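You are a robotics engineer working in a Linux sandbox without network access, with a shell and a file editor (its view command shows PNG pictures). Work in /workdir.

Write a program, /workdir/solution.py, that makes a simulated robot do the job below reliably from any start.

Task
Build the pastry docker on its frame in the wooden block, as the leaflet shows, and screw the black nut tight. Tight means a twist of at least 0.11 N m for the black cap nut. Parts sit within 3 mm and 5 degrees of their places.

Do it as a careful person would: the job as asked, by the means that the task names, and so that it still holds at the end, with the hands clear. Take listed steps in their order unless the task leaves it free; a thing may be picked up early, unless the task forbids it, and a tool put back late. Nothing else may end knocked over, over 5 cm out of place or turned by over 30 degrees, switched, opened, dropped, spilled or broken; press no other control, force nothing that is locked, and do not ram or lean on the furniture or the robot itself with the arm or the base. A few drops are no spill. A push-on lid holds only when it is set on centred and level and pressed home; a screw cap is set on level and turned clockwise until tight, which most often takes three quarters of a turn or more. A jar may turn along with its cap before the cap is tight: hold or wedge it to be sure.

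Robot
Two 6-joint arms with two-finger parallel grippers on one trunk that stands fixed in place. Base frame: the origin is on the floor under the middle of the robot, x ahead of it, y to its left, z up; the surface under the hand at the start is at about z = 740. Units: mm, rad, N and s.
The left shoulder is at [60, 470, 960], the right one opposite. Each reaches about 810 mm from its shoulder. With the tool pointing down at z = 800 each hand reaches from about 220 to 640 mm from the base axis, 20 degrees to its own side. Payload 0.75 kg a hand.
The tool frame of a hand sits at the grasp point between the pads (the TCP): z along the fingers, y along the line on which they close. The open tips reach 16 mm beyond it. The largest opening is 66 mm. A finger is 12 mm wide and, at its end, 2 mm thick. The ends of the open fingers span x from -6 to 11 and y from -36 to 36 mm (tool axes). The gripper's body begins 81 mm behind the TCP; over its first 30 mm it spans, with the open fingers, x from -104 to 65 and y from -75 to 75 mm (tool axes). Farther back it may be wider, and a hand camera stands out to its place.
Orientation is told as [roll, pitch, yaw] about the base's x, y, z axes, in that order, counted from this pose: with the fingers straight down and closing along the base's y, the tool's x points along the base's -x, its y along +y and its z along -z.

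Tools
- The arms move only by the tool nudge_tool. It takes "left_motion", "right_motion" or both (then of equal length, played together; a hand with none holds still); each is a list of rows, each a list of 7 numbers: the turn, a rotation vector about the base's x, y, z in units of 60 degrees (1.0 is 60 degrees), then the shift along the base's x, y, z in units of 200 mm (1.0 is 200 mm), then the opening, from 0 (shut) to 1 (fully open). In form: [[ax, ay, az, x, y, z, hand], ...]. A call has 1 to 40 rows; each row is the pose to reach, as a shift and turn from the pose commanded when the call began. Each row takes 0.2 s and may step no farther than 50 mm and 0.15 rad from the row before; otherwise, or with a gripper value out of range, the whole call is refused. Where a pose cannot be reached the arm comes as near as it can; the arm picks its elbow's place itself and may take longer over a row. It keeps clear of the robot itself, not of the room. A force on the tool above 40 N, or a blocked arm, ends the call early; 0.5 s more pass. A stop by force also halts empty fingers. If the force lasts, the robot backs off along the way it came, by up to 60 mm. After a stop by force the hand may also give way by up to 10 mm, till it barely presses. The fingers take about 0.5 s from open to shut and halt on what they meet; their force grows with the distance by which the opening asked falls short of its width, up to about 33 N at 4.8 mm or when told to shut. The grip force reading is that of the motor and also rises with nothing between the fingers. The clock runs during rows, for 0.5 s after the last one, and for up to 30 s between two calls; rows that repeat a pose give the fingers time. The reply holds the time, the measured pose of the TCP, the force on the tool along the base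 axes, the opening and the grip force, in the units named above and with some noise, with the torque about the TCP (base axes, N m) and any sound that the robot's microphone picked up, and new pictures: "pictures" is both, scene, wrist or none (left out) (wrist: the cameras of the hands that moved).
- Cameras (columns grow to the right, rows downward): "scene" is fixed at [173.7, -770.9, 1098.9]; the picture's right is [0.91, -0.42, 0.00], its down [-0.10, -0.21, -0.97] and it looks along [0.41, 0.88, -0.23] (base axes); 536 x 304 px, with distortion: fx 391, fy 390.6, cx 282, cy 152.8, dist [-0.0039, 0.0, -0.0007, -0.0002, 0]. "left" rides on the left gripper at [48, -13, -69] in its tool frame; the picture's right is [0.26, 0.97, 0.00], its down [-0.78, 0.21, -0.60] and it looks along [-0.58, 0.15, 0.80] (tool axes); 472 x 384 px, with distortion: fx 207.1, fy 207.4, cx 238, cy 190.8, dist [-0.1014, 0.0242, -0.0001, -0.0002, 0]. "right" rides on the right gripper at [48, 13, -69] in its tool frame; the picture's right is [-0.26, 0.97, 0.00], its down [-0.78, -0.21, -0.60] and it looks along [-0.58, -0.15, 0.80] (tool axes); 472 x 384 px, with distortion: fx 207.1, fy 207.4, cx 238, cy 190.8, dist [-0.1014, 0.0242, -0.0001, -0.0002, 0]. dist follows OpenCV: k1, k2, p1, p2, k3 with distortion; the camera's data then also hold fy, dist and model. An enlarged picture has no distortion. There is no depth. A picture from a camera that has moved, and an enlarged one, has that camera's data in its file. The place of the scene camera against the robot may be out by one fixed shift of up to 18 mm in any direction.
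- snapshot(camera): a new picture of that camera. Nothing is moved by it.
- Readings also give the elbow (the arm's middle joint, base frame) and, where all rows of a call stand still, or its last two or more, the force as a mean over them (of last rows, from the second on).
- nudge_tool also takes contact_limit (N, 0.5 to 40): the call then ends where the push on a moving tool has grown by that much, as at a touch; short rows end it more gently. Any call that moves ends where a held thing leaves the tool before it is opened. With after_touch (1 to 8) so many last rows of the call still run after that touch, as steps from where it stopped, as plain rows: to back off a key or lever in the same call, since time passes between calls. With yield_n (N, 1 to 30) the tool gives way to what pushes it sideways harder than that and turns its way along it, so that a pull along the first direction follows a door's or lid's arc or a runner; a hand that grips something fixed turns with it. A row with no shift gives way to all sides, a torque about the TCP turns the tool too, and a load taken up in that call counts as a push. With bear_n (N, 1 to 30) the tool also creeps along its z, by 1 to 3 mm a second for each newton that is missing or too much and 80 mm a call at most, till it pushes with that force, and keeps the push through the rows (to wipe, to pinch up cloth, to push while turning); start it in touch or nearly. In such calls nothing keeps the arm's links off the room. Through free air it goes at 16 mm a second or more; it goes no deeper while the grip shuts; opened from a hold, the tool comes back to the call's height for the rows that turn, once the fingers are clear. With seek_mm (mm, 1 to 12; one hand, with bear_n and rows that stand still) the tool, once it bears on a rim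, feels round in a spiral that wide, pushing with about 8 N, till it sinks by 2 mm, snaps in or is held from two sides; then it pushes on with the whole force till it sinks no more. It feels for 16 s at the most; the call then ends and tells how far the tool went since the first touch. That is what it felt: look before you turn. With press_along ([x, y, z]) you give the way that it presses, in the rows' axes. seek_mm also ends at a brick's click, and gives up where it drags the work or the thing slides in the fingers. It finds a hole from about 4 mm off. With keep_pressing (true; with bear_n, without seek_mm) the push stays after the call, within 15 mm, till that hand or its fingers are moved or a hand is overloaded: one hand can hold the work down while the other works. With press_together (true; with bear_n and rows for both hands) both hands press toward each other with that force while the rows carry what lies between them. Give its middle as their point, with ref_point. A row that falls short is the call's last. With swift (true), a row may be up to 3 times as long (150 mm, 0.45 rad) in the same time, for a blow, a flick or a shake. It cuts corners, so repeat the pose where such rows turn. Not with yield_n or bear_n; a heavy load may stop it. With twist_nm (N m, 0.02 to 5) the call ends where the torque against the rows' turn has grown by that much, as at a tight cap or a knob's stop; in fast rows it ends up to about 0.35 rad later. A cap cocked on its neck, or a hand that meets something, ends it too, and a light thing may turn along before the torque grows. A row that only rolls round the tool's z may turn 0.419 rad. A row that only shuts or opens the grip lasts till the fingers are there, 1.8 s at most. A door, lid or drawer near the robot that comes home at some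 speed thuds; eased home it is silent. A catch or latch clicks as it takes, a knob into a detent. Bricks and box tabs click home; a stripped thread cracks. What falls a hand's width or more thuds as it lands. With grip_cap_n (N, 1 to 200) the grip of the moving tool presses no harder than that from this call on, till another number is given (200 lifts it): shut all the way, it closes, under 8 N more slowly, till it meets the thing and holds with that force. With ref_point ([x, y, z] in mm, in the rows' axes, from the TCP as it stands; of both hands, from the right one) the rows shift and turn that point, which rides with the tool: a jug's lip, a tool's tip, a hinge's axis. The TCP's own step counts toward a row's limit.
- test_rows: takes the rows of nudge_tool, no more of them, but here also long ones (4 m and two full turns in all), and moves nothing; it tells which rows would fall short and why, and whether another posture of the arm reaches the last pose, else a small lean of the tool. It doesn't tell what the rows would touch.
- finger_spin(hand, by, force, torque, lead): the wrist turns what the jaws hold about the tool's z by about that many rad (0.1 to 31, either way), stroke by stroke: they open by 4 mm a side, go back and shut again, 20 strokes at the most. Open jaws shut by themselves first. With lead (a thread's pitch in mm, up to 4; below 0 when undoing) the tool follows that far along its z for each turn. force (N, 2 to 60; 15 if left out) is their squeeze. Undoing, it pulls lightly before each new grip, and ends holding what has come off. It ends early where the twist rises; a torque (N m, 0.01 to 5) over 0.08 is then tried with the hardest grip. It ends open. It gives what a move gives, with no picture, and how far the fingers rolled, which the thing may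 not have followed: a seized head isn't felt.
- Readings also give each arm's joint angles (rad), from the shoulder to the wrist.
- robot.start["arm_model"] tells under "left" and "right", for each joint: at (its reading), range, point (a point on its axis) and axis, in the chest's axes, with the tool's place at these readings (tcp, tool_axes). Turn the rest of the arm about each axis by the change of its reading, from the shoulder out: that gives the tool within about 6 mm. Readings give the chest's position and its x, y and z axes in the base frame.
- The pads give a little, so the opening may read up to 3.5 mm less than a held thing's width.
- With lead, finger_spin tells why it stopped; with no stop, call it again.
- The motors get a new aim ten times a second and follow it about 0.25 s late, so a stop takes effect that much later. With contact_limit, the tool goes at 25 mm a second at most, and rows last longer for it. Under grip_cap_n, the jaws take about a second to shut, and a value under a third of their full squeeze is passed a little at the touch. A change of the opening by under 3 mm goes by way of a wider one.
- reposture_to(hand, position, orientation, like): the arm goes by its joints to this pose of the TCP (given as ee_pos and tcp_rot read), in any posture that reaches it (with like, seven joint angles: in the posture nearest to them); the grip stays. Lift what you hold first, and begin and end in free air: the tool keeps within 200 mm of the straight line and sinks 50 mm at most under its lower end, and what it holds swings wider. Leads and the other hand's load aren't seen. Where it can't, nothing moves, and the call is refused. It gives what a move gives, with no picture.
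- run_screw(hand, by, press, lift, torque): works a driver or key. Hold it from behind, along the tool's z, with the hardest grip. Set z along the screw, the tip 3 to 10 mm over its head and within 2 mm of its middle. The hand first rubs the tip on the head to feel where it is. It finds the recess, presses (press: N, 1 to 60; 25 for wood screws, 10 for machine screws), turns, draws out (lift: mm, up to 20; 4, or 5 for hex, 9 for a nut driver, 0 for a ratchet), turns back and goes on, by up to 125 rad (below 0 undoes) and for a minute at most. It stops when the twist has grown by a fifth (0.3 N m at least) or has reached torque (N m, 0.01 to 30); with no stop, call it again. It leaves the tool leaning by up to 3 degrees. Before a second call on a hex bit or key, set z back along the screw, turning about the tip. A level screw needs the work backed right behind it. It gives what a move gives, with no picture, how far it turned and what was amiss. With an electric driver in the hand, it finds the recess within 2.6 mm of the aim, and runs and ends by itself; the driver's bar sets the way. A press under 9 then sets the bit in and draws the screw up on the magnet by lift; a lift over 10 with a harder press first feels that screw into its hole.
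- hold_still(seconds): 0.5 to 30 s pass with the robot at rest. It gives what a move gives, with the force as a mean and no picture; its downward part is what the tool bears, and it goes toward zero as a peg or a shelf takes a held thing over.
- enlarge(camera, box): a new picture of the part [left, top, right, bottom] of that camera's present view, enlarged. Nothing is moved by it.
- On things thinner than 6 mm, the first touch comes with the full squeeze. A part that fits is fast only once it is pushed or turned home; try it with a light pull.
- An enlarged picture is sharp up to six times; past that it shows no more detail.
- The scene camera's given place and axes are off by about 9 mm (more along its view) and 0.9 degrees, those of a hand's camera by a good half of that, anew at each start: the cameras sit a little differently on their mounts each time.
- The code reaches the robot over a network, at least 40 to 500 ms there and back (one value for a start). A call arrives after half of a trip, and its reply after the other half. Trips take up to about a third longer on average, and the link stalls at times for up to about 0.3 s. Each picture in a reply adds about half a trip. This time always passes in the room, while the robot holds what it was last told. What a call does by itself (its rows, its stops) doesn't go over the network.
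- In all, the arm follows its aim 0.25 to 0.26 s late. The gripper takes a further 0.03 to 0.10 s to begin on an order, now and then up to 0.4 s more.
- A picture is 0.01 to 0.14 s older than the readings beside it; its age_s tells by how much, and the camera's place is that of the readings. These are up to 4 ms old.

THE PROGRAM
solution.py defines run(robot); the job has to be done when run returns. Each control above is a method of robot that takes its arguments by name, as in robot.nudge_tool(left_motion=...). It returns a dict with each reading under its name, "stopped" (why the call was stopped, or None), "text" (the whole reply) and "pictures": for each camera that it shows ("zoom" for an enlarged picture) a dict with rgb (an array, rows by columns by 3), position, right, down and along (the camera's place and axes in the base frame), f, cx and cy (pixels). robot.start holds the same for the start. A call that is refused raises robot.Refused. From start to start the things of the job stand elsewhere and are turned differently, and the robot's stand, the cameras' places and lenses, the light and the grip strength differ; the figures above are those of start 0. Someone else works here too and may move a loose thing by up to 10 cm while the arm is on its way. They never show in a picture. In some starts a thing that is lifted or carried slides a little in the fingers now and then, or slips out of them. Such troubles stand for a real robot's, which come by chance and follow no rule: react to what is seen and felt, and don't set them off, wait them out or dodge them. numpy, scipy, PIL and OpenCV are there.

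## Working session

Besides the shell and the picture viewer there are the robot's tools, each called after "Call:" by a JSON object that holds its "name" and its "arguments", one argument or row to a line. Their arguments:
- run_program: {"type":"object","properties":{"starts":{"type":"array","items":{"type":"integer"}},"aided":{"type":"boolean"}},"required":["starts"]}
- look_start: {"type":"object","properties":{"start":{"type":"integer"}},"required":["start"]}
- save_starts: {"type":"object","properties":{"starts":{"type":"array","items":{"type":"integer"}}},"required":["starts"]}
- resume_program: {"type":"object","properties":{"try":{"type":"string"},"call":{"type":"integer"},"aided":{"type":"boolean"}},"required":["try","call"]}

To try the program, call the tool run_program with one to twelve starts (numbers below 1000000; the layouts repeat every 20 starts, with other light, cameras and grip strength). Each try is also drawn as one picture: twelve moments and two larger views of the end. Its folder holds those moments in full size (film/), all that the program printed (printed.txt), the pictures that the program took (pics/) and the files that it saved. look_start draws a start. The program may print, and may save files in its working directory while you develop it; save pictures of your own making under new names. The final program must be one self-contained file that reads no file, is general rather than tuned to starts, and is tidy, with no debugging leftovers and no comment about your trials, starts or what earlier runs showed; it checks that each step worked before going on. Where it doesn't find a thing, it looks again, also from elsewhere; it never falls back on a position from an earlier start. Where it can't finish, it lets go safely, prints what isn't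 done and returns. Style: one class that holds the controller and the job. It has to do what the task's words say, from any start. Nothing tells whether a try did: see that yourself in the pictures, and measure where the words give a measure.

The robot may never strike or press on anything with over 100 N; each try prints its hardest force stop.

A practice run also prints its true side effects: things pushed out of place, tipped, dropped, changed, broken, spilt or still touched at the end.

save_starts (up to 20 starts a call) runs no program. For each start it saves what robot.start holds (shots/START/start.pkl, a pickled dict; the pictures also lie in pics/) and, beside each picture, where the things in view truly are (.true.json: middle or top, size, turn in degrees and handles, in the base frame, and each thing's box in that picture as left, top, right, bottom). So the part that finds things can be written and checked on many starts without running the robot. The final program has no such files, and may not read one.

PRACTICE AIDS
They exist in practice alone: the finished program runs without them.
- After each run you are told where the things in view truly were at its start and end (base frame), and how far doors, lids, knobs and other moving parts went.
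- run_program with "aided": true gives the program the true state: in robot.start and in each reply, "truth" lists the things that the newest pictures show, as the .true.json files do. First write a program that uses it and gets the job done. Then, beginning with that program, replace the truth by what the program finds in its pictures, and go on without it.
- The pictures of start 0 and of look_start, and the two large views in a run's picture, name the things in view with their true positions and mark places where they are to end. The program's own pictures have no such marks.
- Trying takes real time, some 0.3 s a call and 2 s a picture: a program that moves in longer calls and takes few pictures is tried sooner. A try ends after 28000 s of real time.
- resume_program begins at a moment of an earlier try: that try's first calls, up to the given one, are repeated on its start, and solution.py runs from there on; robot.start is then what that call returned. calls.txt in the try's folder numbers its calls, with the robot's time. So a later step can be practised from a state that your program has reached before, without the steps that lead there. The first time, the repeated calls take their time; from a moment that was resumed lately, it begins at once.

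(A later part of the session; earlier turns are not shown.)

```bash
cd /workdir && python - <<'E'
import glob,re,numpy as np,collections
n=0; second=[]
for f in sorted(glob.glob('runs/*/log.txt')):
    if int(f[5:8])<12: continue
    L=open(f).read().split('\n'); seq=[]; level=0
    for i,l in enumerate(L):
        m=re.search(r'\] from tip \[(.*)\]',l)
        if m: seq.append(np.array(m[1].split(),float).round(1).tolist()); continue
        if seq and level<7 and re.search('seen (tip|wheel|spacer)|STOPPED',l) and seq[0][2]>-5:
            n+=1
            if seq[-1][2]>-3.5 and 'DROP' not in ''.join(L[i-3:i]):
                nxt=[x for x in L[i:i+12] if re.search('seen tip|held|STOP',x)][:3]
                prev=[x for x in L[max(0,i-20):i] if re.search('seen tip|held',x)][-2:]
                print(f[5:-8],level,seq); 
                for x in prev+nxt: print('     ',x[:100])
            else: second.append(seq[-1][2])
        if re.search('seen|LEVEL',l): seq=[]
        if 'LEVEL' in l: level=int(l.split()[-1])
print(n,np.percentile(second,[0,5,50,95,100]))
E
grep -n -i -E "hole|\"tip\"|\"collar\"" src/2_vision.py | head
```

```text
020_start28 6 [[0.2, -0.8, 4.3], [1.5, -1.6, -0.6], [0.6, -1.8, -0.6]]
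      [263 456s] seen tip [540.25  55.55 866.31] axis [ 1.47 -0.07] score 0.84
      [264 456s] held [5.29 0.52 0.69] axis [-0.41  0.02 -0.91] width 49.7
      [270 465s] seen tip [538.5   55.52 865.84] axis [ 0.82 -0.23] score 0.82
      [271 465s] held [5.78 0.5  0.28] axis [-0.49  0.02 -0.87] width 49.7
      [278 475s] held [5.82 0.47 0.28] axis [-0.49  0.02 -0.87] width 49.7
021_start33 6 [[1.0, -2.5, 2.5], [0.5, 1.2, 1.7], [0.6, 1.3, 1.9], [0.2, -2.9, 2.6], [-0.8, 1.2, 1.6], [1.9, -0.7, -1.4], [1.1, -1.7, -1.5]]
      [419 731s] seen tip [509.4   64.12 869.28] axis [1.12 0.27] score 0.86
      [420 731s] held [ 4.16 -0.27  0.35] axis [-0.41 -0.03 -0.91] width 49.8
      [430 746s] seen tip [507.15  63.86 869.5 ] axis [ 0.44 -0.  ] score 0.86
      [431 746s] held [ 4.25 -0.27  0.22] axis [-0.41 -0.03 -0.91] width 49.8
021_start35 3 [[-0.5, 1.3, 3.6], [-0.4, 0.1, 2.8], [-0.0, -0.6, -0.6], [1.8, 0.1, -1.6]]
      [192 344s] seen tip [539.98  58.79 864.19] axis [1.43 0.03] score 0.73
      [193 344s] held [4.77 0.59 1.89] axis [-0.41  0.01 -0.91] width 17.4
      [200 356s] seen tip [540.36  58.94 863.86] axis [ 1.66 -0.12] score 0.78
      [201 356s] held [4.86 0.61 1.71] axis [-0.41  0.   -0.91] width 17.4
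      [208 366s] seen tip [538.65  58.73 863.74] axis [ 1.14 -0.16] score 0.81
021_start35 3 [[-1.4, 0.1, 1.7], [-0.7, -0.5, 1.9], [0.3, 0.3, -0.8], [1.3, 0.0, -1.1]]
      [200 356s] seen tip [540.36  58.94 863.86] axis [ 1.66 -0.12] score 0.78
      [201 356s] held [4.86 0.61 1.71] axis [-0.41  0.   -0.91] width 17.4
      [208 366s] seen tip [538.65  58.73 863.74] axis [ 1.14 -0.16] score 0.81
      [209 366s] held [4.78 0.58 1.88] axis [-0.41  0.01 -0.91] width 17.4
      [215 376s] held [4.77 0.57 1.96] axis [-0.41  0.01 -0.91] width 17.4
021_start35 4 [[0.4, 0.5, 2.6], [2.5, -0.3, 0.5], [0.7, -0.2, 0.4]]
      [264 479s] seen tip [539.83  58.76 863.03] axis [ 1.44 -0.08] score 0.8
      [265 479s] held [4.44 0.48 1.9 ] axis [-0.41  0.   -0.91] width 49.9
      [271 490s] seen tip [537.75  58.85 862.76] axis [ 0.65 -0.23] score 0.75
      [272 490s] held [4.49 0.48 1.9 ] axis [-0.43  0.   -0.9 ] width 49.9
      [282 505s] seen tip [536.74  58.85 862.58] axis [-0.08 -0.19] score 0.8
021_start35 4 [[0.8, 1.6, 3.8], [-0.0, 1.4, 0.8], [-1.0, 1.1, 0.6], [-0.2, 1.0, 1.0], [0.7, 0.2, 4.7], [2.3, -1.0, 0.7], [1.3, -1.6, 0.8]]
      [271 490s] seen tip [537.75  58.85 862.76] axis [ 0.65 -0.23] score 0.75
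      [272 490s] held [4.49 0.48 1.9 ] axis [-0.43  0.   -0.9 ] width 49.9
      [282 505s] seen tip [536.74  58.85 862.58] axis [-0.08 -0.19] score 0.8
      [283 505s] held [4.52 0.47 1.89] axis [-0.43  0.   -0.9 ] width 49.9
      [289 516s] seen tip [534.4   58.67 862.74] axis [-1.14 -0.34] score 0.78
021_start35 4 [[0.7, -0.1, 3.8], [3.4, -1.1, 1.0], [-0.5, -1.2, 0.7]]
      [282 505s] seen tip [536.74  58.85 862.58] axis [-0.08 -0.19] score 0.8
      [283 505s] held [4.52 0.47 1.89] axis [-0.43  0.   -0.9 ] width 49.9
      [289 516s] seen tip [534.4   58.67 862.74] axis [-1.14 -0.34] score 0.78
      [290 516s] held [4.55 0.49 1.86] axis [-0.44  0.   -0.9 ] width 49.9
      [295 524s] held [4.56 0.48 1.8 ] axis [-0.44 -0.   -0.9 ] width 49.9
021_start39 1 [[0.0, 1.0, 3.4], [0.7, 0.0, 2.0], [2.3, -1.1, -0.9], [0.6, -0.9, -1.0]]
      [107 194s] seen tip [536.86  56.49 867.17] axis [0.75 0.16] score 0.86
      [108 194s] held [5.43 0.27 0.81] axis [-0.41 -0.   -0.91] width 17.8
      [115 205s] seen tip [534.02  56.43 866.14] axis [-0.14 -0.05] score 0.88
      [116 205s] held [5.44 0.27 0.82] axis [-0.41 -0.   -0.91] width 17.8
      [126 220s] seen tip [533.79  56.33 866.28] axis [-0.64 -0.07] score 0.88
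021_start39 1 [[0.8, -1.0, 1.0], [-0.6, -0.8, -0.3], [-2.0, 1.6, 1.1], [-1.0, 1.3, 2.5], [-0.1, 0.1, 4.2], [1.8, -1.2, 0.1], [3.4, -1.6, -0.2]]
      [115 205s] seen tip [534.02  56.43 866.14] axis [-0.14 -0.05] score 0.88
      [116 205s] held [5.44 0.27 0.82] axis [-0.41 -0.   -0.91] width 17.8
      [126 220s] seen tip [533.79  56.33 866.28] axis [-0.64 -0.07] score 0.88
      [127 220s] held [5.44 0.26 0.82] axis [-0.41 -0.   -0.91] width 17.8
      [133 230s] held [5.44 0.28 0.85] axis [-0.41 -0.   -0.91] width 17.8
028_start10 0 [[-1.5, 1.0, -0.0], [0.8, -1.0, 6.6], [-2.2, 0.4, -0.4], [0.5, -0.8, 4.0], [1.1, 0.7, 2.6], [2.7, -0.5, 0.9], [0.7, -0.6, 0.8]]
      [188 405s] seen tip [536.78  65.78 869.75] axis [-0.16 -0.14] score 0.87
      [189 405s] held [ 2.79  0.01 -0.04] axis [-0.41 -0.03 -0.91] width 49.9
      [199 422s] seen tip [533.23  65.72 869.69] axis [-1.58 -0.33] score 0.84
      [200 422s] held [2.76 0.02 0.01] axis [-0.41 -0.03 -0.91] width 49.9
      [206 432s] held [ 2.78  0.02 -0.03] axis [-0.41 -0.03 -0.91] width 49.9
030_start70 3 [[1.0, 1.0, 3.5], [-0.2, 0.4, 3.8], [1.2, -0.4, -1.0], [2.0, -0.0, -1.7]]
      [146 263s] seen tip [542.43  64.92 867.76] axis [ 1.4  -0.16] score 0.79
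      [147 263s] held [4.53 0.4  1.41] axis [-0.4   0.01 -0.91] width 17.5
      [154 274s] seen tip [540.68  65.33 867.44] axis [ 0.53 -0.34] score 0.82
      [155 274s] held [4.5  0.42 1.47] axis [-0.4   0.01 -0.92] width 17.5
      [161 283s] held [4.45 0.42 1.54] axis [-0.4   0.01 -0.92] width 17.5
033_start12 4 [[3.7, -3.7, 9.4], [2.1, -2.6, 4.7], [0.2, -1.2, 1.5], [0.2, -1.0, 1.5], [0.3, -0.2, 1.4], [1.9, -1.6, -0.2], [2.1, -1.2, -0.1]]
      [198 353s] seen tip [547.55  78.31 866.72] axis [0.95 0.15] score 0.85
      [200 353s] held [ 7.7   0.39 -1.6 ] axis [-0.43 -0.03 -0.9 ] width 49.6
      [210 369s] seen tip [546.58  78.15 866.25] axis [ 0.7  -0.01] score 0.86
      [212 369s] held [ 7.67  0.39 -1.54] axis [-0.43 -0.03 -0.9 ] width 49.6
033_start12 4 [[0.4, -2.0, 4.6], [0.9, -1.7, 4.1], [1.6, 1.4, 3.3], [0.4, -0.5, 3.0], [2.2, -1.9, 0.2], [1.2, -1.2, 0.0]]
      [210 369s] seen tip [546.58  78.15 866.25] axis [ 0.7  -0.01] score 0.86
      [212 369s] held [ 7.67  0.39 -1.54] axis [-0.43 -0.03 -0.9 ] width 49.6
      [221 384s] seen tip [545.26  78.41 866.12] axis [ 0.11 -0.15] score 0.78
      [223 384s] held [ 7.61  0.42 -1.44] axis [-0.43 -0.03 -0.9 ] width 49.6
033_start5 4 [[1.0, 0.8, 3.6], [0.2, 0.9, 1.9], [-0.3, 0.2, 2.6], [2.2, -1.4, 0.3], [-0.7, -1.1, 0.1]]
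      [187 352s] seen tip [532.72  38.48 864.53] axis [ 1.62 -0.29] score 0.86
      [189 352s] held [4.97 0.35 0.86] axis [-0.41 -0.   -0.91] width 49.7
      [197 366s] seen tip [529.33  38.55 863.6 ] axis [ 0.4  -0.49] score 0.81
      [199 366s] held [5.   0.35 0.85] axis [-0.41 -0.   -0.91] width 49.7
033_start70 5 [[0.2, -0.1, 4.4], [1.1, -0.3, -1.1], [1.7, -0.2, -1.6]]
      [235 437s] seen tip [546.9   64.72 868.1 ] axis [ 1.76 -0.13] score 0.84
      [237 437s] held [5.89 0.39 2.43] axis [-0.41 -0.   -0.91] width 18.1
      [243 448s] seen tip [544.33  65.19 868.22] axis [ 0.85 -0.27] score 0.89
      [245 448s] held [5.96 0.38 2.44] axis [-0.42 -0.   -0.91] width 18.1
033_start70 6 [[2.3, -2.5, 5.8], [0.5, -1.5, 5.0], [0.4, -1.4, 5.0], [0.6, -1.4, 5.0], [0.9, -1.1, 5.0], [3.7, -1.5, 0.1], [-0.5, -1.5, 0.1]]
      [314 574s] seen tip [545.22  64.98 867.91] axis [ 0.84 -0.2 ] score 0.9
      [316 574s] held [5.6  0.45 0.12] axis [-0.41 -0.02 -0.91] width 49.7
      [326 592s] seen tip [542.31  64.87 867.81] axis [-0.66 -0.26] score 0.84
      [328 592s] held [5.63 0.45 0.1 ] axis [-0.41 -0.02 -0.91] width 49.7
033_start70 6 [[1.2, -1.5, 4.9], [-0.2, -1.2, 4.5], [-0.1, -0.8, 5.4], [4.0, -0.3, -1.6], [1.1, -0.1, -2.2]]
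      [326 592s] seen tip [542.31  64.87 867.81] axis [-0.66 -0.26] score 0.84
      [328 592s] held [5.63 0.45 0.1 ] axis [-0.41 -0.02 -0.91] width 49.7
      [336 606s] seen tip [542.19  65.09 868.03] axis [-0.94 -0.15] score 0.88
      [338 606s] held [9.13 0.36 2.33] axis [-0.74 -0.01 -0.68] width 49.7
        [339] STOPPED nudge_tool stopped in row 9 (left hand): the held thing left the tool; the commanded
034_start17 5 [[-1.4, 1.6, 0.5], [1.1, -1.0, 3.6], [-1.3, 0.7, -0.2], [-0.2, 0.8, 4.1], [2.7, -1.2, -0.0], [0.3, -1.9, 0.1]]
      [238 475s] seen tip [537.12  69.01 864.98] axis [ 1.18 -0.04] score 0.83
      [240 475s] held [ 4.4  -0.48  2.67] axis [-0.41 -0.   -0.91] width 18.0
      [249 492s] seen tip [534.52  69.03 865.04] axis [-0.12 -0.09] score 0.87
      [251 492s] held [ 4.33 -0.47  2.81] axis [-0.41 -0.   -0.91] width 18.0
038_start84 0 [[0.5, 0.6, 4.4], [3.6, -0.7, 0.7], [-0.0, -0.5, 0.5]]
      [54 97s] seen tip [547.55  71.79 866.74] axis [-0.25  0.05] score 0.9
      [55 97s] held [ 3.42 -0.41  0.8 ] axis [-0.41 -0.01 -0.91] width 49.7
      [61 107s] seen tip [544.46  71.18 866.39] axis [-1.65 -0.16] score 0.81
      [62 107s] held [ 3.45 -0.42  0.77] axis [-0.42 -0.01 -0.91] width 49.7
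      [72 123s] seen tip [544.68  71.58 867.05] axis [-1.89 -0.02] score 0.91
038_start84 0 [[0.7, 0.9, 3.9], [-0.8, 1.1, 0.7], [1.1, 0.1, 2.0], [-1.0, 0.0, 1.5], [0.5, -0.5, 5.4], [4.6, -0.2, 1.0], [0.8, -0.4, 0.9]]
      [61 107s] seen tip [544.46  71.18 866.39] axis [-1.65 -0.16] score 0.81
      [62 107s] held [ 3.45 -0.42  0.77] axis [-0.42 -0.01 -0.91] width 49.7
      [72 123s] seen tip [544.68  71.58 867.05] axis [-1.89 -0.02] score 0.91
      [73 123s] held [ 3.41 -0.43  0.83] axis [-0.42 -0.01 -0.91] width 49.7
      [82 136s] seen tip [544.34  72.   867.1 ] axis [-1.72  0.11] score 0.87
038_start84 0 [[1.2, 0.4, 4.0], [0.1, 1.1, 1.4], [-0.9, 0.1, 3.1], [0.0, -0.8, 3.4], [4.0, -0.7, 0.4], [-3.3, 0.5, -3.2]]
      [72 123s] seen tip [544.68  71.58 867.05] axis [-1.89 -0.02] score 0.91
      [73 123s] held [ 3.41 -0.43  0.83] axis [-0.42 -0.01 -0.91] width 49.7
      [82 136s] seen tip [544.34  72.   867.1 ] axis [-1.72  0.11] score 0.87
      [83 136s] held [ 3.48 -0.42  0.74] axis [-0.42 -0.01 -0.91] width 49.7
      [88 145s] held [ 3.54 -0.44  0.69] axis [-0.42 -0.01 -0.91] width 49.7
040_start2 2 [[0.2, -0.8, 4.4], [3.7, -1.9, -0.6], [-1.3, -1.6, -0.7]]
      [289 496s] seen tip [530.31  47.73 866.95] axis [ 0.17 -0.16] score 0.87
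      [291 496s] held [3.62 0.76 1.03] axis [-0.4   0.01 -0.92] width 49.9
      [297 507s] seen tip [527.17  47.46 865.94] axis [-1.1  -0.39] score 0.51
      [298 507s] seen tip [527.52  46.94 864.87] axis [-0.55 -0.62] score 0.67
      [300 507s] held [3.64 0.76 1.01] axis [-0.41  0.   -0.91] width 49.9
453 [-14.3  -9.5  -5.5  -3.9  -3.5]
99:    elif kind == "collar":
126:    cell = max(1.0, per_mm * (0.2 if kind == "tip" else 0.4))
```

```bash
cd /workdir; ls; wc -l src/*; diff -q solution.py final_047.py; grep -n "def " src/4_job.py
```

```text
__pycache__
an1.py
an2.py
an3.py
an4.py
an5.py
an6.py
base.py
cand_045.py
cand_047.py
dev.py
e1.py
e2.py
e3.py
e4.py
ed.py
fin.py
final_022.py
final_027.py
final_029.py
final_035.py
final_045.py
final_047.py
fit0.py
g.py
kin.py
l.txt
lay.py
m.png
mk.sh
mont.py
pics
roommap.py
runs
shots
solution.py
spot1.py
src
src_021
src_035
src_043
src_045
src_047
start0
t1.py
t10.py
t11.py
t12.py
t13.py
t14.py
t15.py
t16.py
t17.py
t18.py
t19.py
t2.py
t20.py
t21.py
t22.py
t23.py
t24.py
t25.py
t26.py
t27.py
t28.py
t29.py
t3.py
t30.py
t31.sh
t32.py
t33.py
t34.py
t35.py
t4.py
t5.py
t6.py
t7.py
t8.py
t9.py
v
x1.py
x10.py
x11.py
x12.py
x13.py
x14.py
x15.py
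x16.py
x17.py
x18.py
x2.py
x3.py
x4.py
x5.py
x6.py
x7.py
x8.py
x9.py
  191 src/1_geom.py
  217 src/2_vision.py
   62 src/2b_blobs.py
  236 src/3_ctrl.py
  705 src/4_job.py
   55 src/9_dev.py
 1466 total
4:    def axle(self):
8:    def spine(self):
13:    def to_frame(self, points):
18:    def obstacles(self, place):
28:    def room(self, arm, goal):
36:    def with_room(self, arm, goals, part):
45:    def on_stack(self, place):
49:    def near_frame(self, points, margin):
52:    def travel(self, arm, goal):
72:    def safe_height(self, points):
78:    def around(self, arm, reach, heading, height):
83:    def reaches(self, arm, point, limit=REACH):
87:    def park(self, arm):
96:    def survey_points(self, arm):
102:    def scan(self, arm, point, distance):
119:    def is_rejected(self, kind, place):
123:    def on_frame(self, view, place):
130:    def learn_arm(self, arm):
146:    def circle(self, arm, wheel):
156:    def find_axle(self):
172:    def landmark(self):
176:    def confirm_axle(self, arm, place):
188:    def find(self, kind):
216:    def beside_axle(self, kind):
225:    def effort(self, arm, place):
229:    def lies_askew(self, arm, part):
244:    def grasp_heading(self, arm, part):
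255:    def grasp_pose(self, arm, part, heading, narrow):
269:    def choose_grasp(self, arm, part, misses):
277:    def pick(self, arm, part, heading, narrow):
299:    def lift(self, arm, part):
309:    def check_held(self, arm, kind, held, askew=10 * DEG):
323:    def holding_at(held, place, heading):
329:    def release(self, arm, kind, height):
335:    def free_spot(self):
342:    def expect_below(self, arm, kind):
348:    def set_down(self, arm, kind):
364:    def tip_up(self, arm, part):
401:    def fetch(self, kind):
426:    def seat(level):
430:    def axle_heading(self, kind):
438:    def over_tip(self, held, height):
443:    def from_tip(self, held):
447:    def sight_tip(self):
464:    def line_up(self, kind, held, touched):
476:    def hover(self, held):
485:    def slip_on(self, held, enough):
497:    def thread(self, kind, held):
514:    def overlook_stack(self, side):
519:    def seated(self, kind, depth):
536:    def lost_at_axle(self, kind):
543:    def stack(self, kind):
555:    def nut_grasp(self, place, side):
562:    def nut_is_on(self, held):
583:    def start_nut(self, held):
597:    def regrip_nut(self, place, side, force):
616:    def twist(self):
621:    def tighten(self, place, idle):
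632:    def screw(self):
653:    def fit_nut(self):
669:    def build(self):
683:    def clear_away(self):
696:    def run(self):
```

```bash
cd /workdir; sed -n 1,425p src/4_job.py
```

```text
    # ---- getting about

    def axle(self):
        """Points along the axle, from its tip down."""
        return self.tip.frame[:3, 3] - np.outer(np.linspace(0, AXLE_LENGTH, 10), UP)

    def spine(self):
        """Points along the frame at the handle's height, from the axle to the handle's end."""
        way = np.r_[self.handle[:2] - self.tip.frame[:2, 3], 0]
        return self.handle + np.outer(np.linspace(-1, 0.5, 12), way)

    def to_frame(self, points):
        """The shortest way, seen from above, from any of the points to the docker's frame."""
        ways = (self.spine() - np.reshape(points, (-1, 1, 3)))[..., :2].reshape(-1, 2)
        return ways[np.linalg.norm(ways, axis=1).argmin()]

    def obstacles(self, place):
        """Points on the frame, its wheels and its block, and on the robot's stand beside a place."""
        tip = self.tip.frame[:3, 3]
        rims = [tip + arc(WIDTH["wheel"] / 2, 5 - self.seat(level), np.arange(12) * PITCH)[0]
                for level in range(0, self.level, 2)]
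        block = pose([*tip[:2], TABLE_Z + BLOCK_HEIGHT], turn(UP * spin_to(tip, self.handle)))
        stand = np.mgrid[0:1, -100:101:15, -70:1:35].reshape(3, -1).T + [STAND_X, place[1], STAND_TOP]
        return np.concatenate([self.axle(), self.spine() + 10 * UP, *rims, stand,
                               carry(block, np.mgrid[-40:171:14, -50:51:10, 0:1].reshape(3, -1).T)])

    def room(self, arm, goal):
        """How far the gripper stays from all obstacles at a pose; less if it has to lean far."""
        reached = within_reach(arm, goal)
        lean = max(tilt_of(frame[:3, :3] @ TOOL_DOWN) for frame in (goal, reached))
        points = carry(inverse(reached), self.obstacles(goal[:3, 3]))[:, None]
        outside = np.maximum(BODY[:, 0] - points, points - BODY[:, 1]).max(2)
        return min(outside.min(), 2 * (FAR_LEAN - lean) / DEG)

    def with_room(self, arm, goals, part):
        """The numbers of the poses at which the gripper has enough room, or the most. With none, rejects the part."""
        rooms, place = np.array([self.room(arm, goal) for goal in goals]), part.frame[:3, 3]
        if rooms.max() < -13 or self.near_frame(place, 20) and not self.on_stack(place):
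            self.rejected.append((part.kind, place))
            self.cramped += 1
            return []
        return np.flatnonzero(rooms > min(rooms.max(), 8) - 3).tolist()

    def on_stack(self, place):
        """Whether a place is on the parts that are already on the axle."""
        return np.linalg.norm(self.axle()[:-1] - place, axis=1).min() < 25

    def near_frame(self, points, margin):
        return self.tip is None or np.linalg.norm(self.to_frame(points)) < margin

    def travel(self, arm, goal):
        """Takes the hand to a pose, low and round the frame or else over it, once the other arm is parked."""
        if self.working not in (None, arm):
            self.park(self.working)
        self.working = arm
        start = self.hand(arm)
        straight = np.linspace(start[:3, 3], goal[:3, 3], 21)
        if np.linalg.norm(straight[-1, :2] - straight[0, :2]) < 15:
            return self.glide(arm, goal)
        shares = np.linspace(0, 1, 21)
        bows = [straight - np.outer(np.sin(np.pi * shares), [depth, 0, 0]) for depth in (0, 30, 60, 90, 120)]
        line = next((bow for bow in bows if not self.near_frame(bow, 105)), straight)
        way = [shifted(start, UP * max(0, self.safe_height(line[0]) - line[0, 2]))]
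        for point, share in zip(line[2::2], shares[2::2]):
            height = max(point[2], self.safe_height(line[np.abs(shares - share) < 0.16]))
            way.append(pose([*point[:2], height], between(start, goal, share)[:3, :3]))
        if way[1][2, 3] > way[0][2, 3] and self.near_frame(line[0], 110):
            way[0][2, 3] = way[1][2, 3]
        return self.glide(arm, *way, goal, pace=32)

    def safe_height(self, points):
        """The height at which a hand passes clear of everything at these points."""
        if self.tip is None:
            return TABLE_Z + 80
        return self.tip.frame[2, 3] + 30 if self.near_frame(points, 105) else self.tip.frame[2, 3] - AXLE_LENGTH + 5

    def around(self, arm, reach, heading, height):
        """A point at a reach from the arm's shoulder; the heading counts toward the other arm."""
        heading *= -np.sign(arm.shoulder[1])
        return np.array([*(arm.shoulder[:2] + reach * np.array([np.cos(heading), np.sin(heading)])), height])

    def reaches(self, arm, point, limit=REACH):
        limit = min(limit, WRIST_REACH - 50) if by_stand(point) else limit
        return point[0] > STAND_X - 10 and np.linalg.norm(point[:2] - arm.shoulder[:2]) < limit

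    def park(self, arm):
        """Draws a hand back to its own side, out of the way."""
        place = self.around(arm, 300, 20 * DEG, TABLE_Z + 190)
        self.working = arm
        self.travel(arm, pose(place, leaning(self.heading_to(arm, place), 0)))
        self.working = None

    # ---- finding things

    def survey_points(self, arm):
        """Points of the table from whose pictures all that an arm reaches is seen."""
        return [self.around(arm, reach, heading * DEG, TABLE_Z) for reach, heading in
                ((560, 25), (560, 57), (380, 45), (400, 10), (600, 3), (660, 40), (660, 20), (710, 30),
                 (420, 65), (200, 20))]

    def scan(self, arm, point, distance):
        """Takes a wide picture toward a point and notes the parts that it seems to show."""
        goal = self.viewpoint(arm, point, distance)
        while goal[2, 3] < self.safe_height(goal[:3, 3]):
            goal = shifted(goal, -10 * goal[:3, 2])
        self.travel(arm, goal)
        view = self.look(arm)
        fresh = [SimpleNamespace(kind=kind, frame=pose(place), sightings=[])
                 for kind in WIDTH for place in spot_parts(view, kind)
                 if self.reaches(arm, place, FAR_REACH)
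                 and not self.on_frame(view, place) and not self.is_rejected(kind, place)]
        self.spotted = fresh + [old for old in self.spotted if np.linalg.norm(old.frame[:2, 3] - point[:2]) > 50 and
                                all(new.kind != old.kind or np.linalg.norm(gap(new.frame, old.frame)[:2]) > 45
                                    for new in fresh)]
        self.note("scan", [(part.kind, part.frame[:2, 3].round().tolist()) for part in fresh])
        return view, sorted(fresh, key=lambda part: np.linalg.norm(part.frame[:2, 3] - point[:2]))

    def is_rejected(self, kind, place):
        """Whether a closer look has already shown that no part of that kind lies at a place."""
        return any(kind == other and np.linalg.norm(place - spot) < 20 for other, spot in self.rejected)

    def on_frame(self, view, place):
        """Whether what is seen toward a place is the frame's handle or the stack on its axle."""
        if self.tip is None:
            return False
        points = np.r_[self.axle(), self.spine()[5:]]
        return np.linalg.norm(np.cross(points - place, unit(place - view.frame[:3, 3])), axis=1).min() < 18

    def learn_arm(self, arm):
        """Calibrates an arm and its camera on a wheel, seen from several sides."""
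        camera_found, noted = False, self.spotted
        for point in self.survey_points(arm):
            self.travel(arm, self.viewpoint(arm, point, 260))
            camera_found = camera_found or self.find_camera(arm)
            if not camera_found:
                continue
            for wheel in [part for part in self.scan(arm, point, 260)[1] if part.kind == "wheel"][:3]:
                if self.reaches(arm, wheel.frame[:3, 3]) and self.circle(arm, wheel):
                    arm.calibrated, self.spotted = True, noted
                    self.scan(arm, point, 280)
                    return
                arm.things = []
        raise RuntimeError(f"the {arm.name} arm found no wheel to calibrate on")

    def circle(self, arm, wheel):
        """Measures a wheel from several sides. Tells whether it was seen from all of them."""
        if not self.sight(arm, wheel, 20):
            return False
        for distance, side, lean in ((190, 0, 18), (150, 35, 22), (150, -35, 22), (145, 0, 8), (150, 0, 30)):
            self.glide(arm, self.viewpoint(arm, wheel.frame[:3, 3], distance, side * DEG, lean * DEG))
            if not self.sight(arm, wheel, 20):
                return False
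        return True

    def find_axle(self):
        """Finds the frame by its handle, then the axle at one end of it. The arm that reaches it builds."""
        self.tip = None
        for outlooks in (((690, 45), (640, 55)), ((690, 25), (690, 65), (520, 55), (520, 25), (660, 5))):
            for arm in (self.builder, self.helper):
                for reach, heading in outlooks:
                    point = self.around(arm, reach, heading * DEG, TABLE_Z + HANDLE_HEIGHT)
                    view = self.scan(arm, point, 260)[0]
                    for middle, _, way in patches(view, "handle", point[2], (14, 45), (75, 125))[:1]:
                        for place in middle + UP * 47 + np.outer((115, -115), way):
                            if self.reaches(arm, place) and self.confirm_axle(arm, place):
                                self.handle = middle
                                self.builder, self.helper = arm, self.arms[arm is self.arms[0]]
                                return
        raise RuntimeError("the frame's axle was not found")

    def landmark(self):
        """The top wheel on the axle, or else its collar, and how far below the tip that is."""
        return ("wheel", self.seat((self.level - 1) // 2 * 2)) if self.level else ("collar", self.seat(0))

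    def confirm_axle(self, arm, place):
        """Looks for the axle's landmark, and from there for its tip."""
        kind, depth = self.landmark()
        self.glide(arm, self.viewpoint(arm, place, 165))
        foot = self.measure(arm, kind, any_spin(kind, pose(place - UP * depth)), 35)
        if foot is None:
            return False
        tip = SimpleNamespace(kind="tip", frame=pose(self.placed(arm, foot)[:3, 3] + UP * depth), sightings=[])
        if self.sight(arm, tip, 8) or self.sight(arm, tip, 20):
            self.tip = tip
        return self.tip is not None

    def find(self, kind):
        """Gives an arm and a part of that kind that it has just measured. Near parts and the builder's go first."""
        sweep = [(arm, point) for arm in (self.builder, self.helper) for point in self.survey_points(arm)]
        left_to_scan = [(arm, point, distance) for distance in (280, 220) for arm, point in sweep]
        if self.astray:
            self.astray = False
            part = self.beside_axle(kind)
            if part:
                return self.builder, part
            self.scan(self.working or self.builder, self.free_spot(), 280)
        for _ in range(60):
            places = [part.frame[:3, 3] for part in self.spotted if part.kind == kind]
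            noted = [(arm, place) for arm in self.arms for place in places if self.reaches(arm, place, FAR_REACH)]
            if noted:
                arm, place = min(noted, key=lambda entry: self.effort(*entry))
                for part in self.scan(arm, place, 190)[1]:
                    if part.kind == kind and np.linalg.norm(part.frame[:2, 3] - place[:2]) < 50:
                        self.spotted = [other for other in self.spotted if other is not part]
                        if kind != "wheel" and self.lies_askew(arm, part) or self.sight(arm, part, 14) \
                                or kind == "wheel" and self.lies_askew(arm, part):
                            return arm, part
                        self.rejected.append((kind, part.frame[:3, 3]))
            elif left_to_scan:
                if len(left_to_scan) == len(sweep):
                    self.rejected = []
                self.scan(*left_to_scan.pop(0))
        raise RuntimeError(f"no {kind} was found within reach")

    def beside_axle(self, kind):
        """Gives a small part that has fallen from the builder's hand and stands on the top wheel, or None."""
        arm, tip = self.builder, self.tip.frame[:3, 3]
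        if kind == "wheel" or not self.near_frame(self.hand(arm)[:3, 3], 60):
            return None
        part = SimpleNamespace(kind=kind, frame=pose(tip - UP * self.seat(self.level)), sightings=[])
        self.overlook_stack(0)
        return part if self.sight(arm, part, 22) else None

    def effort(self, arm, place):
        """Ranks how hard it is to fetch a part from a place with an arm."""
        return not self.reaches(arm, place), arm is self.helper, np.linalg.norm(place - self.hand(arm)[:3, 3])

    def lies_askew(self, arm, part):
        """Whether a part is seen to lie on its side or its dome, or a wheel to lean. If so, its pose is noted."""
        place = part.frame[:3, 3]
        view = self.look(arm, place + UP * 8, WIDTH[part.kind] / 2 + 18)
        frame, score = max((locate(view, part.kind, guesses, 12, (20, 0.15 if part.kind == "wheel" else 0.03))
                            for guesses in resting_poses(part.kind, place, view.frame[:3, 3])), key=lambda fit: fit[1])
        self.seen(view, part.kind, frame, score)
        askew = score > GOOD_FIT["fallen wheel"] if part.kind == "wheel" else \
            score > GOOD_FIT[part.kind] and tilt_of(frame) > FALLEN
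        if askew:
            part.frame = frame
        return askew

    # ---- handling parts

    def grasp_heading(self, arm, part):
        """The fingers' heading for a part: astride the axle, along its slope if it leans, or facing a near frame."""
        place, heading = part.frame[:3, 3], self.heading_to(arm, part.frame[:3, 3])
        if self.on_stack(place):
            return heading + np.clip(wrapped(spin_to(place, self.tip.frame[:3, 3]) - heading, np.pi), -1, 1)
        if tilt_of(part.frame) > 6 * DEG:
            return heading + np.clip(wrapped(spin_to((0, 0), part.frame[:3, 2]) - heading, np.pi), -1, 1)
        if self.near_frame(place, 95):
            return heading + np.clip(wrapped(spin_to((0, 0), self.to_frame(place)) - heading, 2 * np.pi), -1, 1)
        return heading

    def grasp_pose(self, arm, part, heading, narrow):
        """Where the hand takes a part, with its fingers about along a heading.

        On a wheel they meet two opposite spikes; a narrow grip takes a nearer pair, and needs less room and reach."""
        lean = usual_lean(part.frame[:3, 3])
        beyond = (1.0 if part.kind == "nut" else 3.0) * lean / LEAN
        if part.kind == "wheel":
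            heading += wrapped(spin_of(part.frame) - heading, PITCH / 2 if narrow else PITCH)
        if narrow:
            beyond -= WIDTH["wheel"] / 2 * np.cos(2 * PITCH - abs(wrapped(spin_of(part.frame) - heading, PITCH)))
        offset = swing(UP, part.frame[:3, 2]) @ turn(UP * heading) @ [beyond, 0, GRIP_HEIGHT[part.kind]]
        grasp = reaching(arm, part.frame[:3, 3] + offset, heading, lean)
        return shifted(grasp, UP * 5 * (np.cos(LEAN) + grasp[2, 2]))

    def choose_grasp(self, arm, part, misses):
        """A heading at which the hand has room to take a part, and whether by a narrow grip. Misses vary them."""
        headings = self.grasp_heading(arm, part) + DEG * np.array([0, 0, 15, -15, 30, -30, 45, -45, 60, -60])
        grips = (False,) if part.kind != "wheel" else (True,) if misses % 3 == 2 else (False, True)
        grasps = [(heading, narrow) for narrow in grips for heading in headings]
        roomy = self.with_room(arm, [self.grasp_pose(arm, part, *grasp) for grasp in grasps], part)
        return grasps[roomy[misses % len(roomy)]] if roomy else (None, None)

    def pick(self, arm, part, heading, narrow):
        """Grips a part and lifts it. Gives its pose in the hand, or None."""
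        arm.opening = min(FULL_OPENING, WIDTH[part.kind] + 22)
        grasp = self.grasp_pose(arm, part, heading, narrow)
        self.travel(arm, shifted(grasp, UP * 40))
        self.glide(arm, shifted(grasp, UP * (20 if narrow else 7)))
        if not self.sight(arm, part, 5):
            return None
        grasp = self.grasp_pose(arm, part, heading, narrow)
        if narrow:
            arm.opening = 12 + np.sqrt(WIDTH["wheel"] ** 2 - 4 * (np.hypot(*gap(grasp, part.frame)[:2]) + 3) ** 2)
        self.settle(arm, grasp, (1.6, 1.2), 4)
        if np.abs(gap(self.hand(arm), grasp)[:3]).max() > 3.5:
            return None
        held = inverse(self.hand(arm)) @ part.frame
        held[1, 3] = 0
        if narrow:
            self.set_opening(arm, 0, grip_cap_n=GENTLE_GRIP)
        self.set_opening(arm, 0, grip_cap_n=FULL_GRIP)
        self.lift(arm, part)
        return self.check_held(arm, part.kind, held)

    def lift(self, arm, part):
        """Lifts a gripped part. From the stack it first rises past the tip; from under a wheel it first moves out."""
        outward = np.r_[gap(self.tip.frame, part.frame)[:2], 0]
        overlap = (WIDTH[part.kind] + WIDTH["wheel"]) / 2 + 4 - np.linalg.norm(outward)
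        if self.on_stack(part.frame[:3, 3]):
            self.glide(arm, shifted(self.hand(arm), UP * self.seat(self.level)), free=False)
        elif overlap > 0 and self.level:
            self.glide(arm, shifted(self.hand(arm), UP * 2 + overlap * unit(outward)), pace=8, free=False)
        self.glide(arm, shifted(self.hand(arm), UP * 25), free=False)

    def check_held(self, arm, kind, held, askew=10 * DEG):
        """Measures where a part sits in the fingers, between which it may have swung. None if gone or askew."""
        if not self.holding(arm):
            return None
        guesses = [self.hand(arm) @ pose(held[:3, 3], turn([0, pivot * DEG, 0]) @ held[:3, :3])
                   for pivot in ((0, -8, 8, -16, 16, -26, 26) if kind == "wheel" else (0, -8, 8))]
        found = self.measure(arm, kind, guesses, 6, (6, 0.1 if kind == "wheel" else 0.04))
        if found is None:
            return None
        held = inverse(self.hand(arm, found[0])) @ self.placed(arm, found)
        self.note("held", held[:3, 3], "axis", held[:3, 2], "width", self.reading[arm.name + "_grip_width"])
        return held if tilt_of(pose(0, leaning(0, LEAN)) @ held) < askew else None

    @staticmethod
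    def holding_at(held, place, heading):
        """The hand pose that has the held part upright at a place, with the fingers along a heading."""
        axes = leaning(heading, LEAN)
        axes = swing(axes @ held[:3, 2], UP) @ axes
        return pose(place - axes @ held[:3, 3], axes)

    def release(self, arm, kind, height):
        """Lets a part go and lifts the hand straight up to a height."""
        self.set_opening(arm, WIDTH[kind] + 16)
        self.glide(arm, shifted(self.hand(arm), UP * max(0, height - self.hand(arm)[2, 3])), free=False)
        arm.opening = FULL_OPENING

    def free_spot(self):
        """A place on the table that both arms reach and where no part has been seen."""
        middle = (self.builder.shoulder + self.helper.shoulder) / 2
        spots = [np.array([middle[0] + 305, middle[1] + side, TABLE_Z]) for side in (0, 75, -75)]
        return max(spots, key=lambda spot: min([70] + [np.linalg.norm(part.frame[:2, 3] - spot[:2])
                                                       for part in self.spotted]))

    def expect_below(self, arm, kind):
        """Notes that a part which has left the hand is to be looked for under it."""
        place = np.array([*self.hand(arm)[:2, 3], TABLE_Z])
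        self.spotted.append(SimpleNamespace(kind=kind, frame=pose(place)))
        self.rejected = [entry for entry in self.rejected if np.linalg.norm(entry[1] - place) > 80]

    def set_down(self, arm, kind):
        """Sets whatever the hand holds on the table between the arms, leaning as it does now, and opens it."""
        spot, lean = self.free_spot(), np.arcsin(-self.hand(arm)[2, 0])
        goal = reaching(arm, spot + UP * GRIP_HEIGHT[kind], self.heading_to(arm, spot), lean)
        if self.holding(arm):
            self.travel(arm, shifted(goal, UP * 30))
        for depth in (3, 8, 13):
            if not self.holding(arm):
                break
            self.glide(arm, shifted(goal, -UP * depth), pace=6, free=False)
            self.note("set down", gap(goal, self.hand(arm))[:3])
            if gap(goal, self.hand(arm))[2] > 3 - depth:
                break
        self.release(arm, kind, max(TABLE_Z + 50, self.hand(arm)[2, 3] + 20))
        self.expect_below(arm, kind)

    def tip_up(self, arm, part):
        """Takes a fallen part across its axis, and tips it toward upright by the hand's lean as it sets it down.

        The hand has room for the whole turn only at the free spot, so a part may need several goes."""
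        middle, axis, spot = carry(part.frame, UP * HEIGHT[part.kind] / 2), part.frame[:3, 2], self.free_spot()
        heading, at_spot = self.heading_to(arm, middle), np.linalg.norm(middle - spot) < 90
        if axis[2] < -0.7:
            heading, first, last = heading - at_spot * np.sign(arm.shoulder[1]) * 80 * DEG, -22, 58
        else:
            heading += wrapped(spin_to((0, 0), axis) - heading, np.pi)
            first, last = (0, 58) if np.cos(spin_to((0, 0), axis) - heading) > 0 else (42, -15)
        axes = leaning(heading, first * DEG)
        if not at_spot:
            headings = heading + np.array([0, 0.5, -0.5]) * np.pi
            goals = [reaching(arm, middle, heading, usual_lean(middle)) for heading in headings]
            roomy = self.with_room(arm, goals, part)
            if not roomy:
                return
            heading, axes = headings[roomy[0]], goals[roomy[0]][:3, :3]
        arm.opening = min(FULL_OPENING, WIDTH[part.kind] + 22)
        for short in (0, 6):
            grasp = pose(middle + 3 * axes[:, 2] - turn(UP * heading) @ [short, 0, 0], axes)
            self.travel(arm, shifted(grasp, UP * 45))
            self.settle(arm, grasp, (2.0, 2.0), 3)
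            miss = np.abs(gap(self.hand(arm), grasp)[:3]).max()
            if miss < 4:
                break
        if miss > 12:
            return self.set_down(arm, part.kind)
        self.set_opening(arm, 0)
        self.glide(arm, shifted(self.hand(arm), UP * 35), free=False)
        goal = pose(spot + UP * (WIDTH[part.kind] / 2 + 4), leaning(0, last * DEG))
        if self.holding(arm) and not self.travel(arm, shifted(goal, UP * 35)):
            self.settle(arm, goal, (8.0, 3.0), 2)
        self.release(arm, part.kind, self.hand(arm)[2, 3] + 45)
        self.expect_below(arm, part.kind)

    def fetch(self, kind):
        """Ends with a part of that kind squarely in the builder's hand. Gives its pose there."""
        misses = self.cramped = 0
        for _ in range(16):
            if self.knocks > 3:
                raise RuntimeError(f"something keeps blocking the way to a {kind}")
            if self.cramped > 2:
                raise RuntimeError(f"a {kind} lies under the frame or too far behind it, where the hand has no room")
            arm, part = self.find(kind)
            if tilt_of(part.frame) > FALLEN:
                self.tip_up(arm, part)
                continue
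            heading, narrow = self.choose_grasp(arm, part, misses)
            if heading is None:
                continue
            held = self.pick(arm, part, heading, narrow)
            if held is not None and arm is self.builder and not narrow:
                return held
            misses = 0 if self.holding(arm) else misses + 1
            self.set_down(arm, kind)
        raise RuntimeError(f"a {kind} could not be picked up")

    # ---- stacking

    @staticmethod
```

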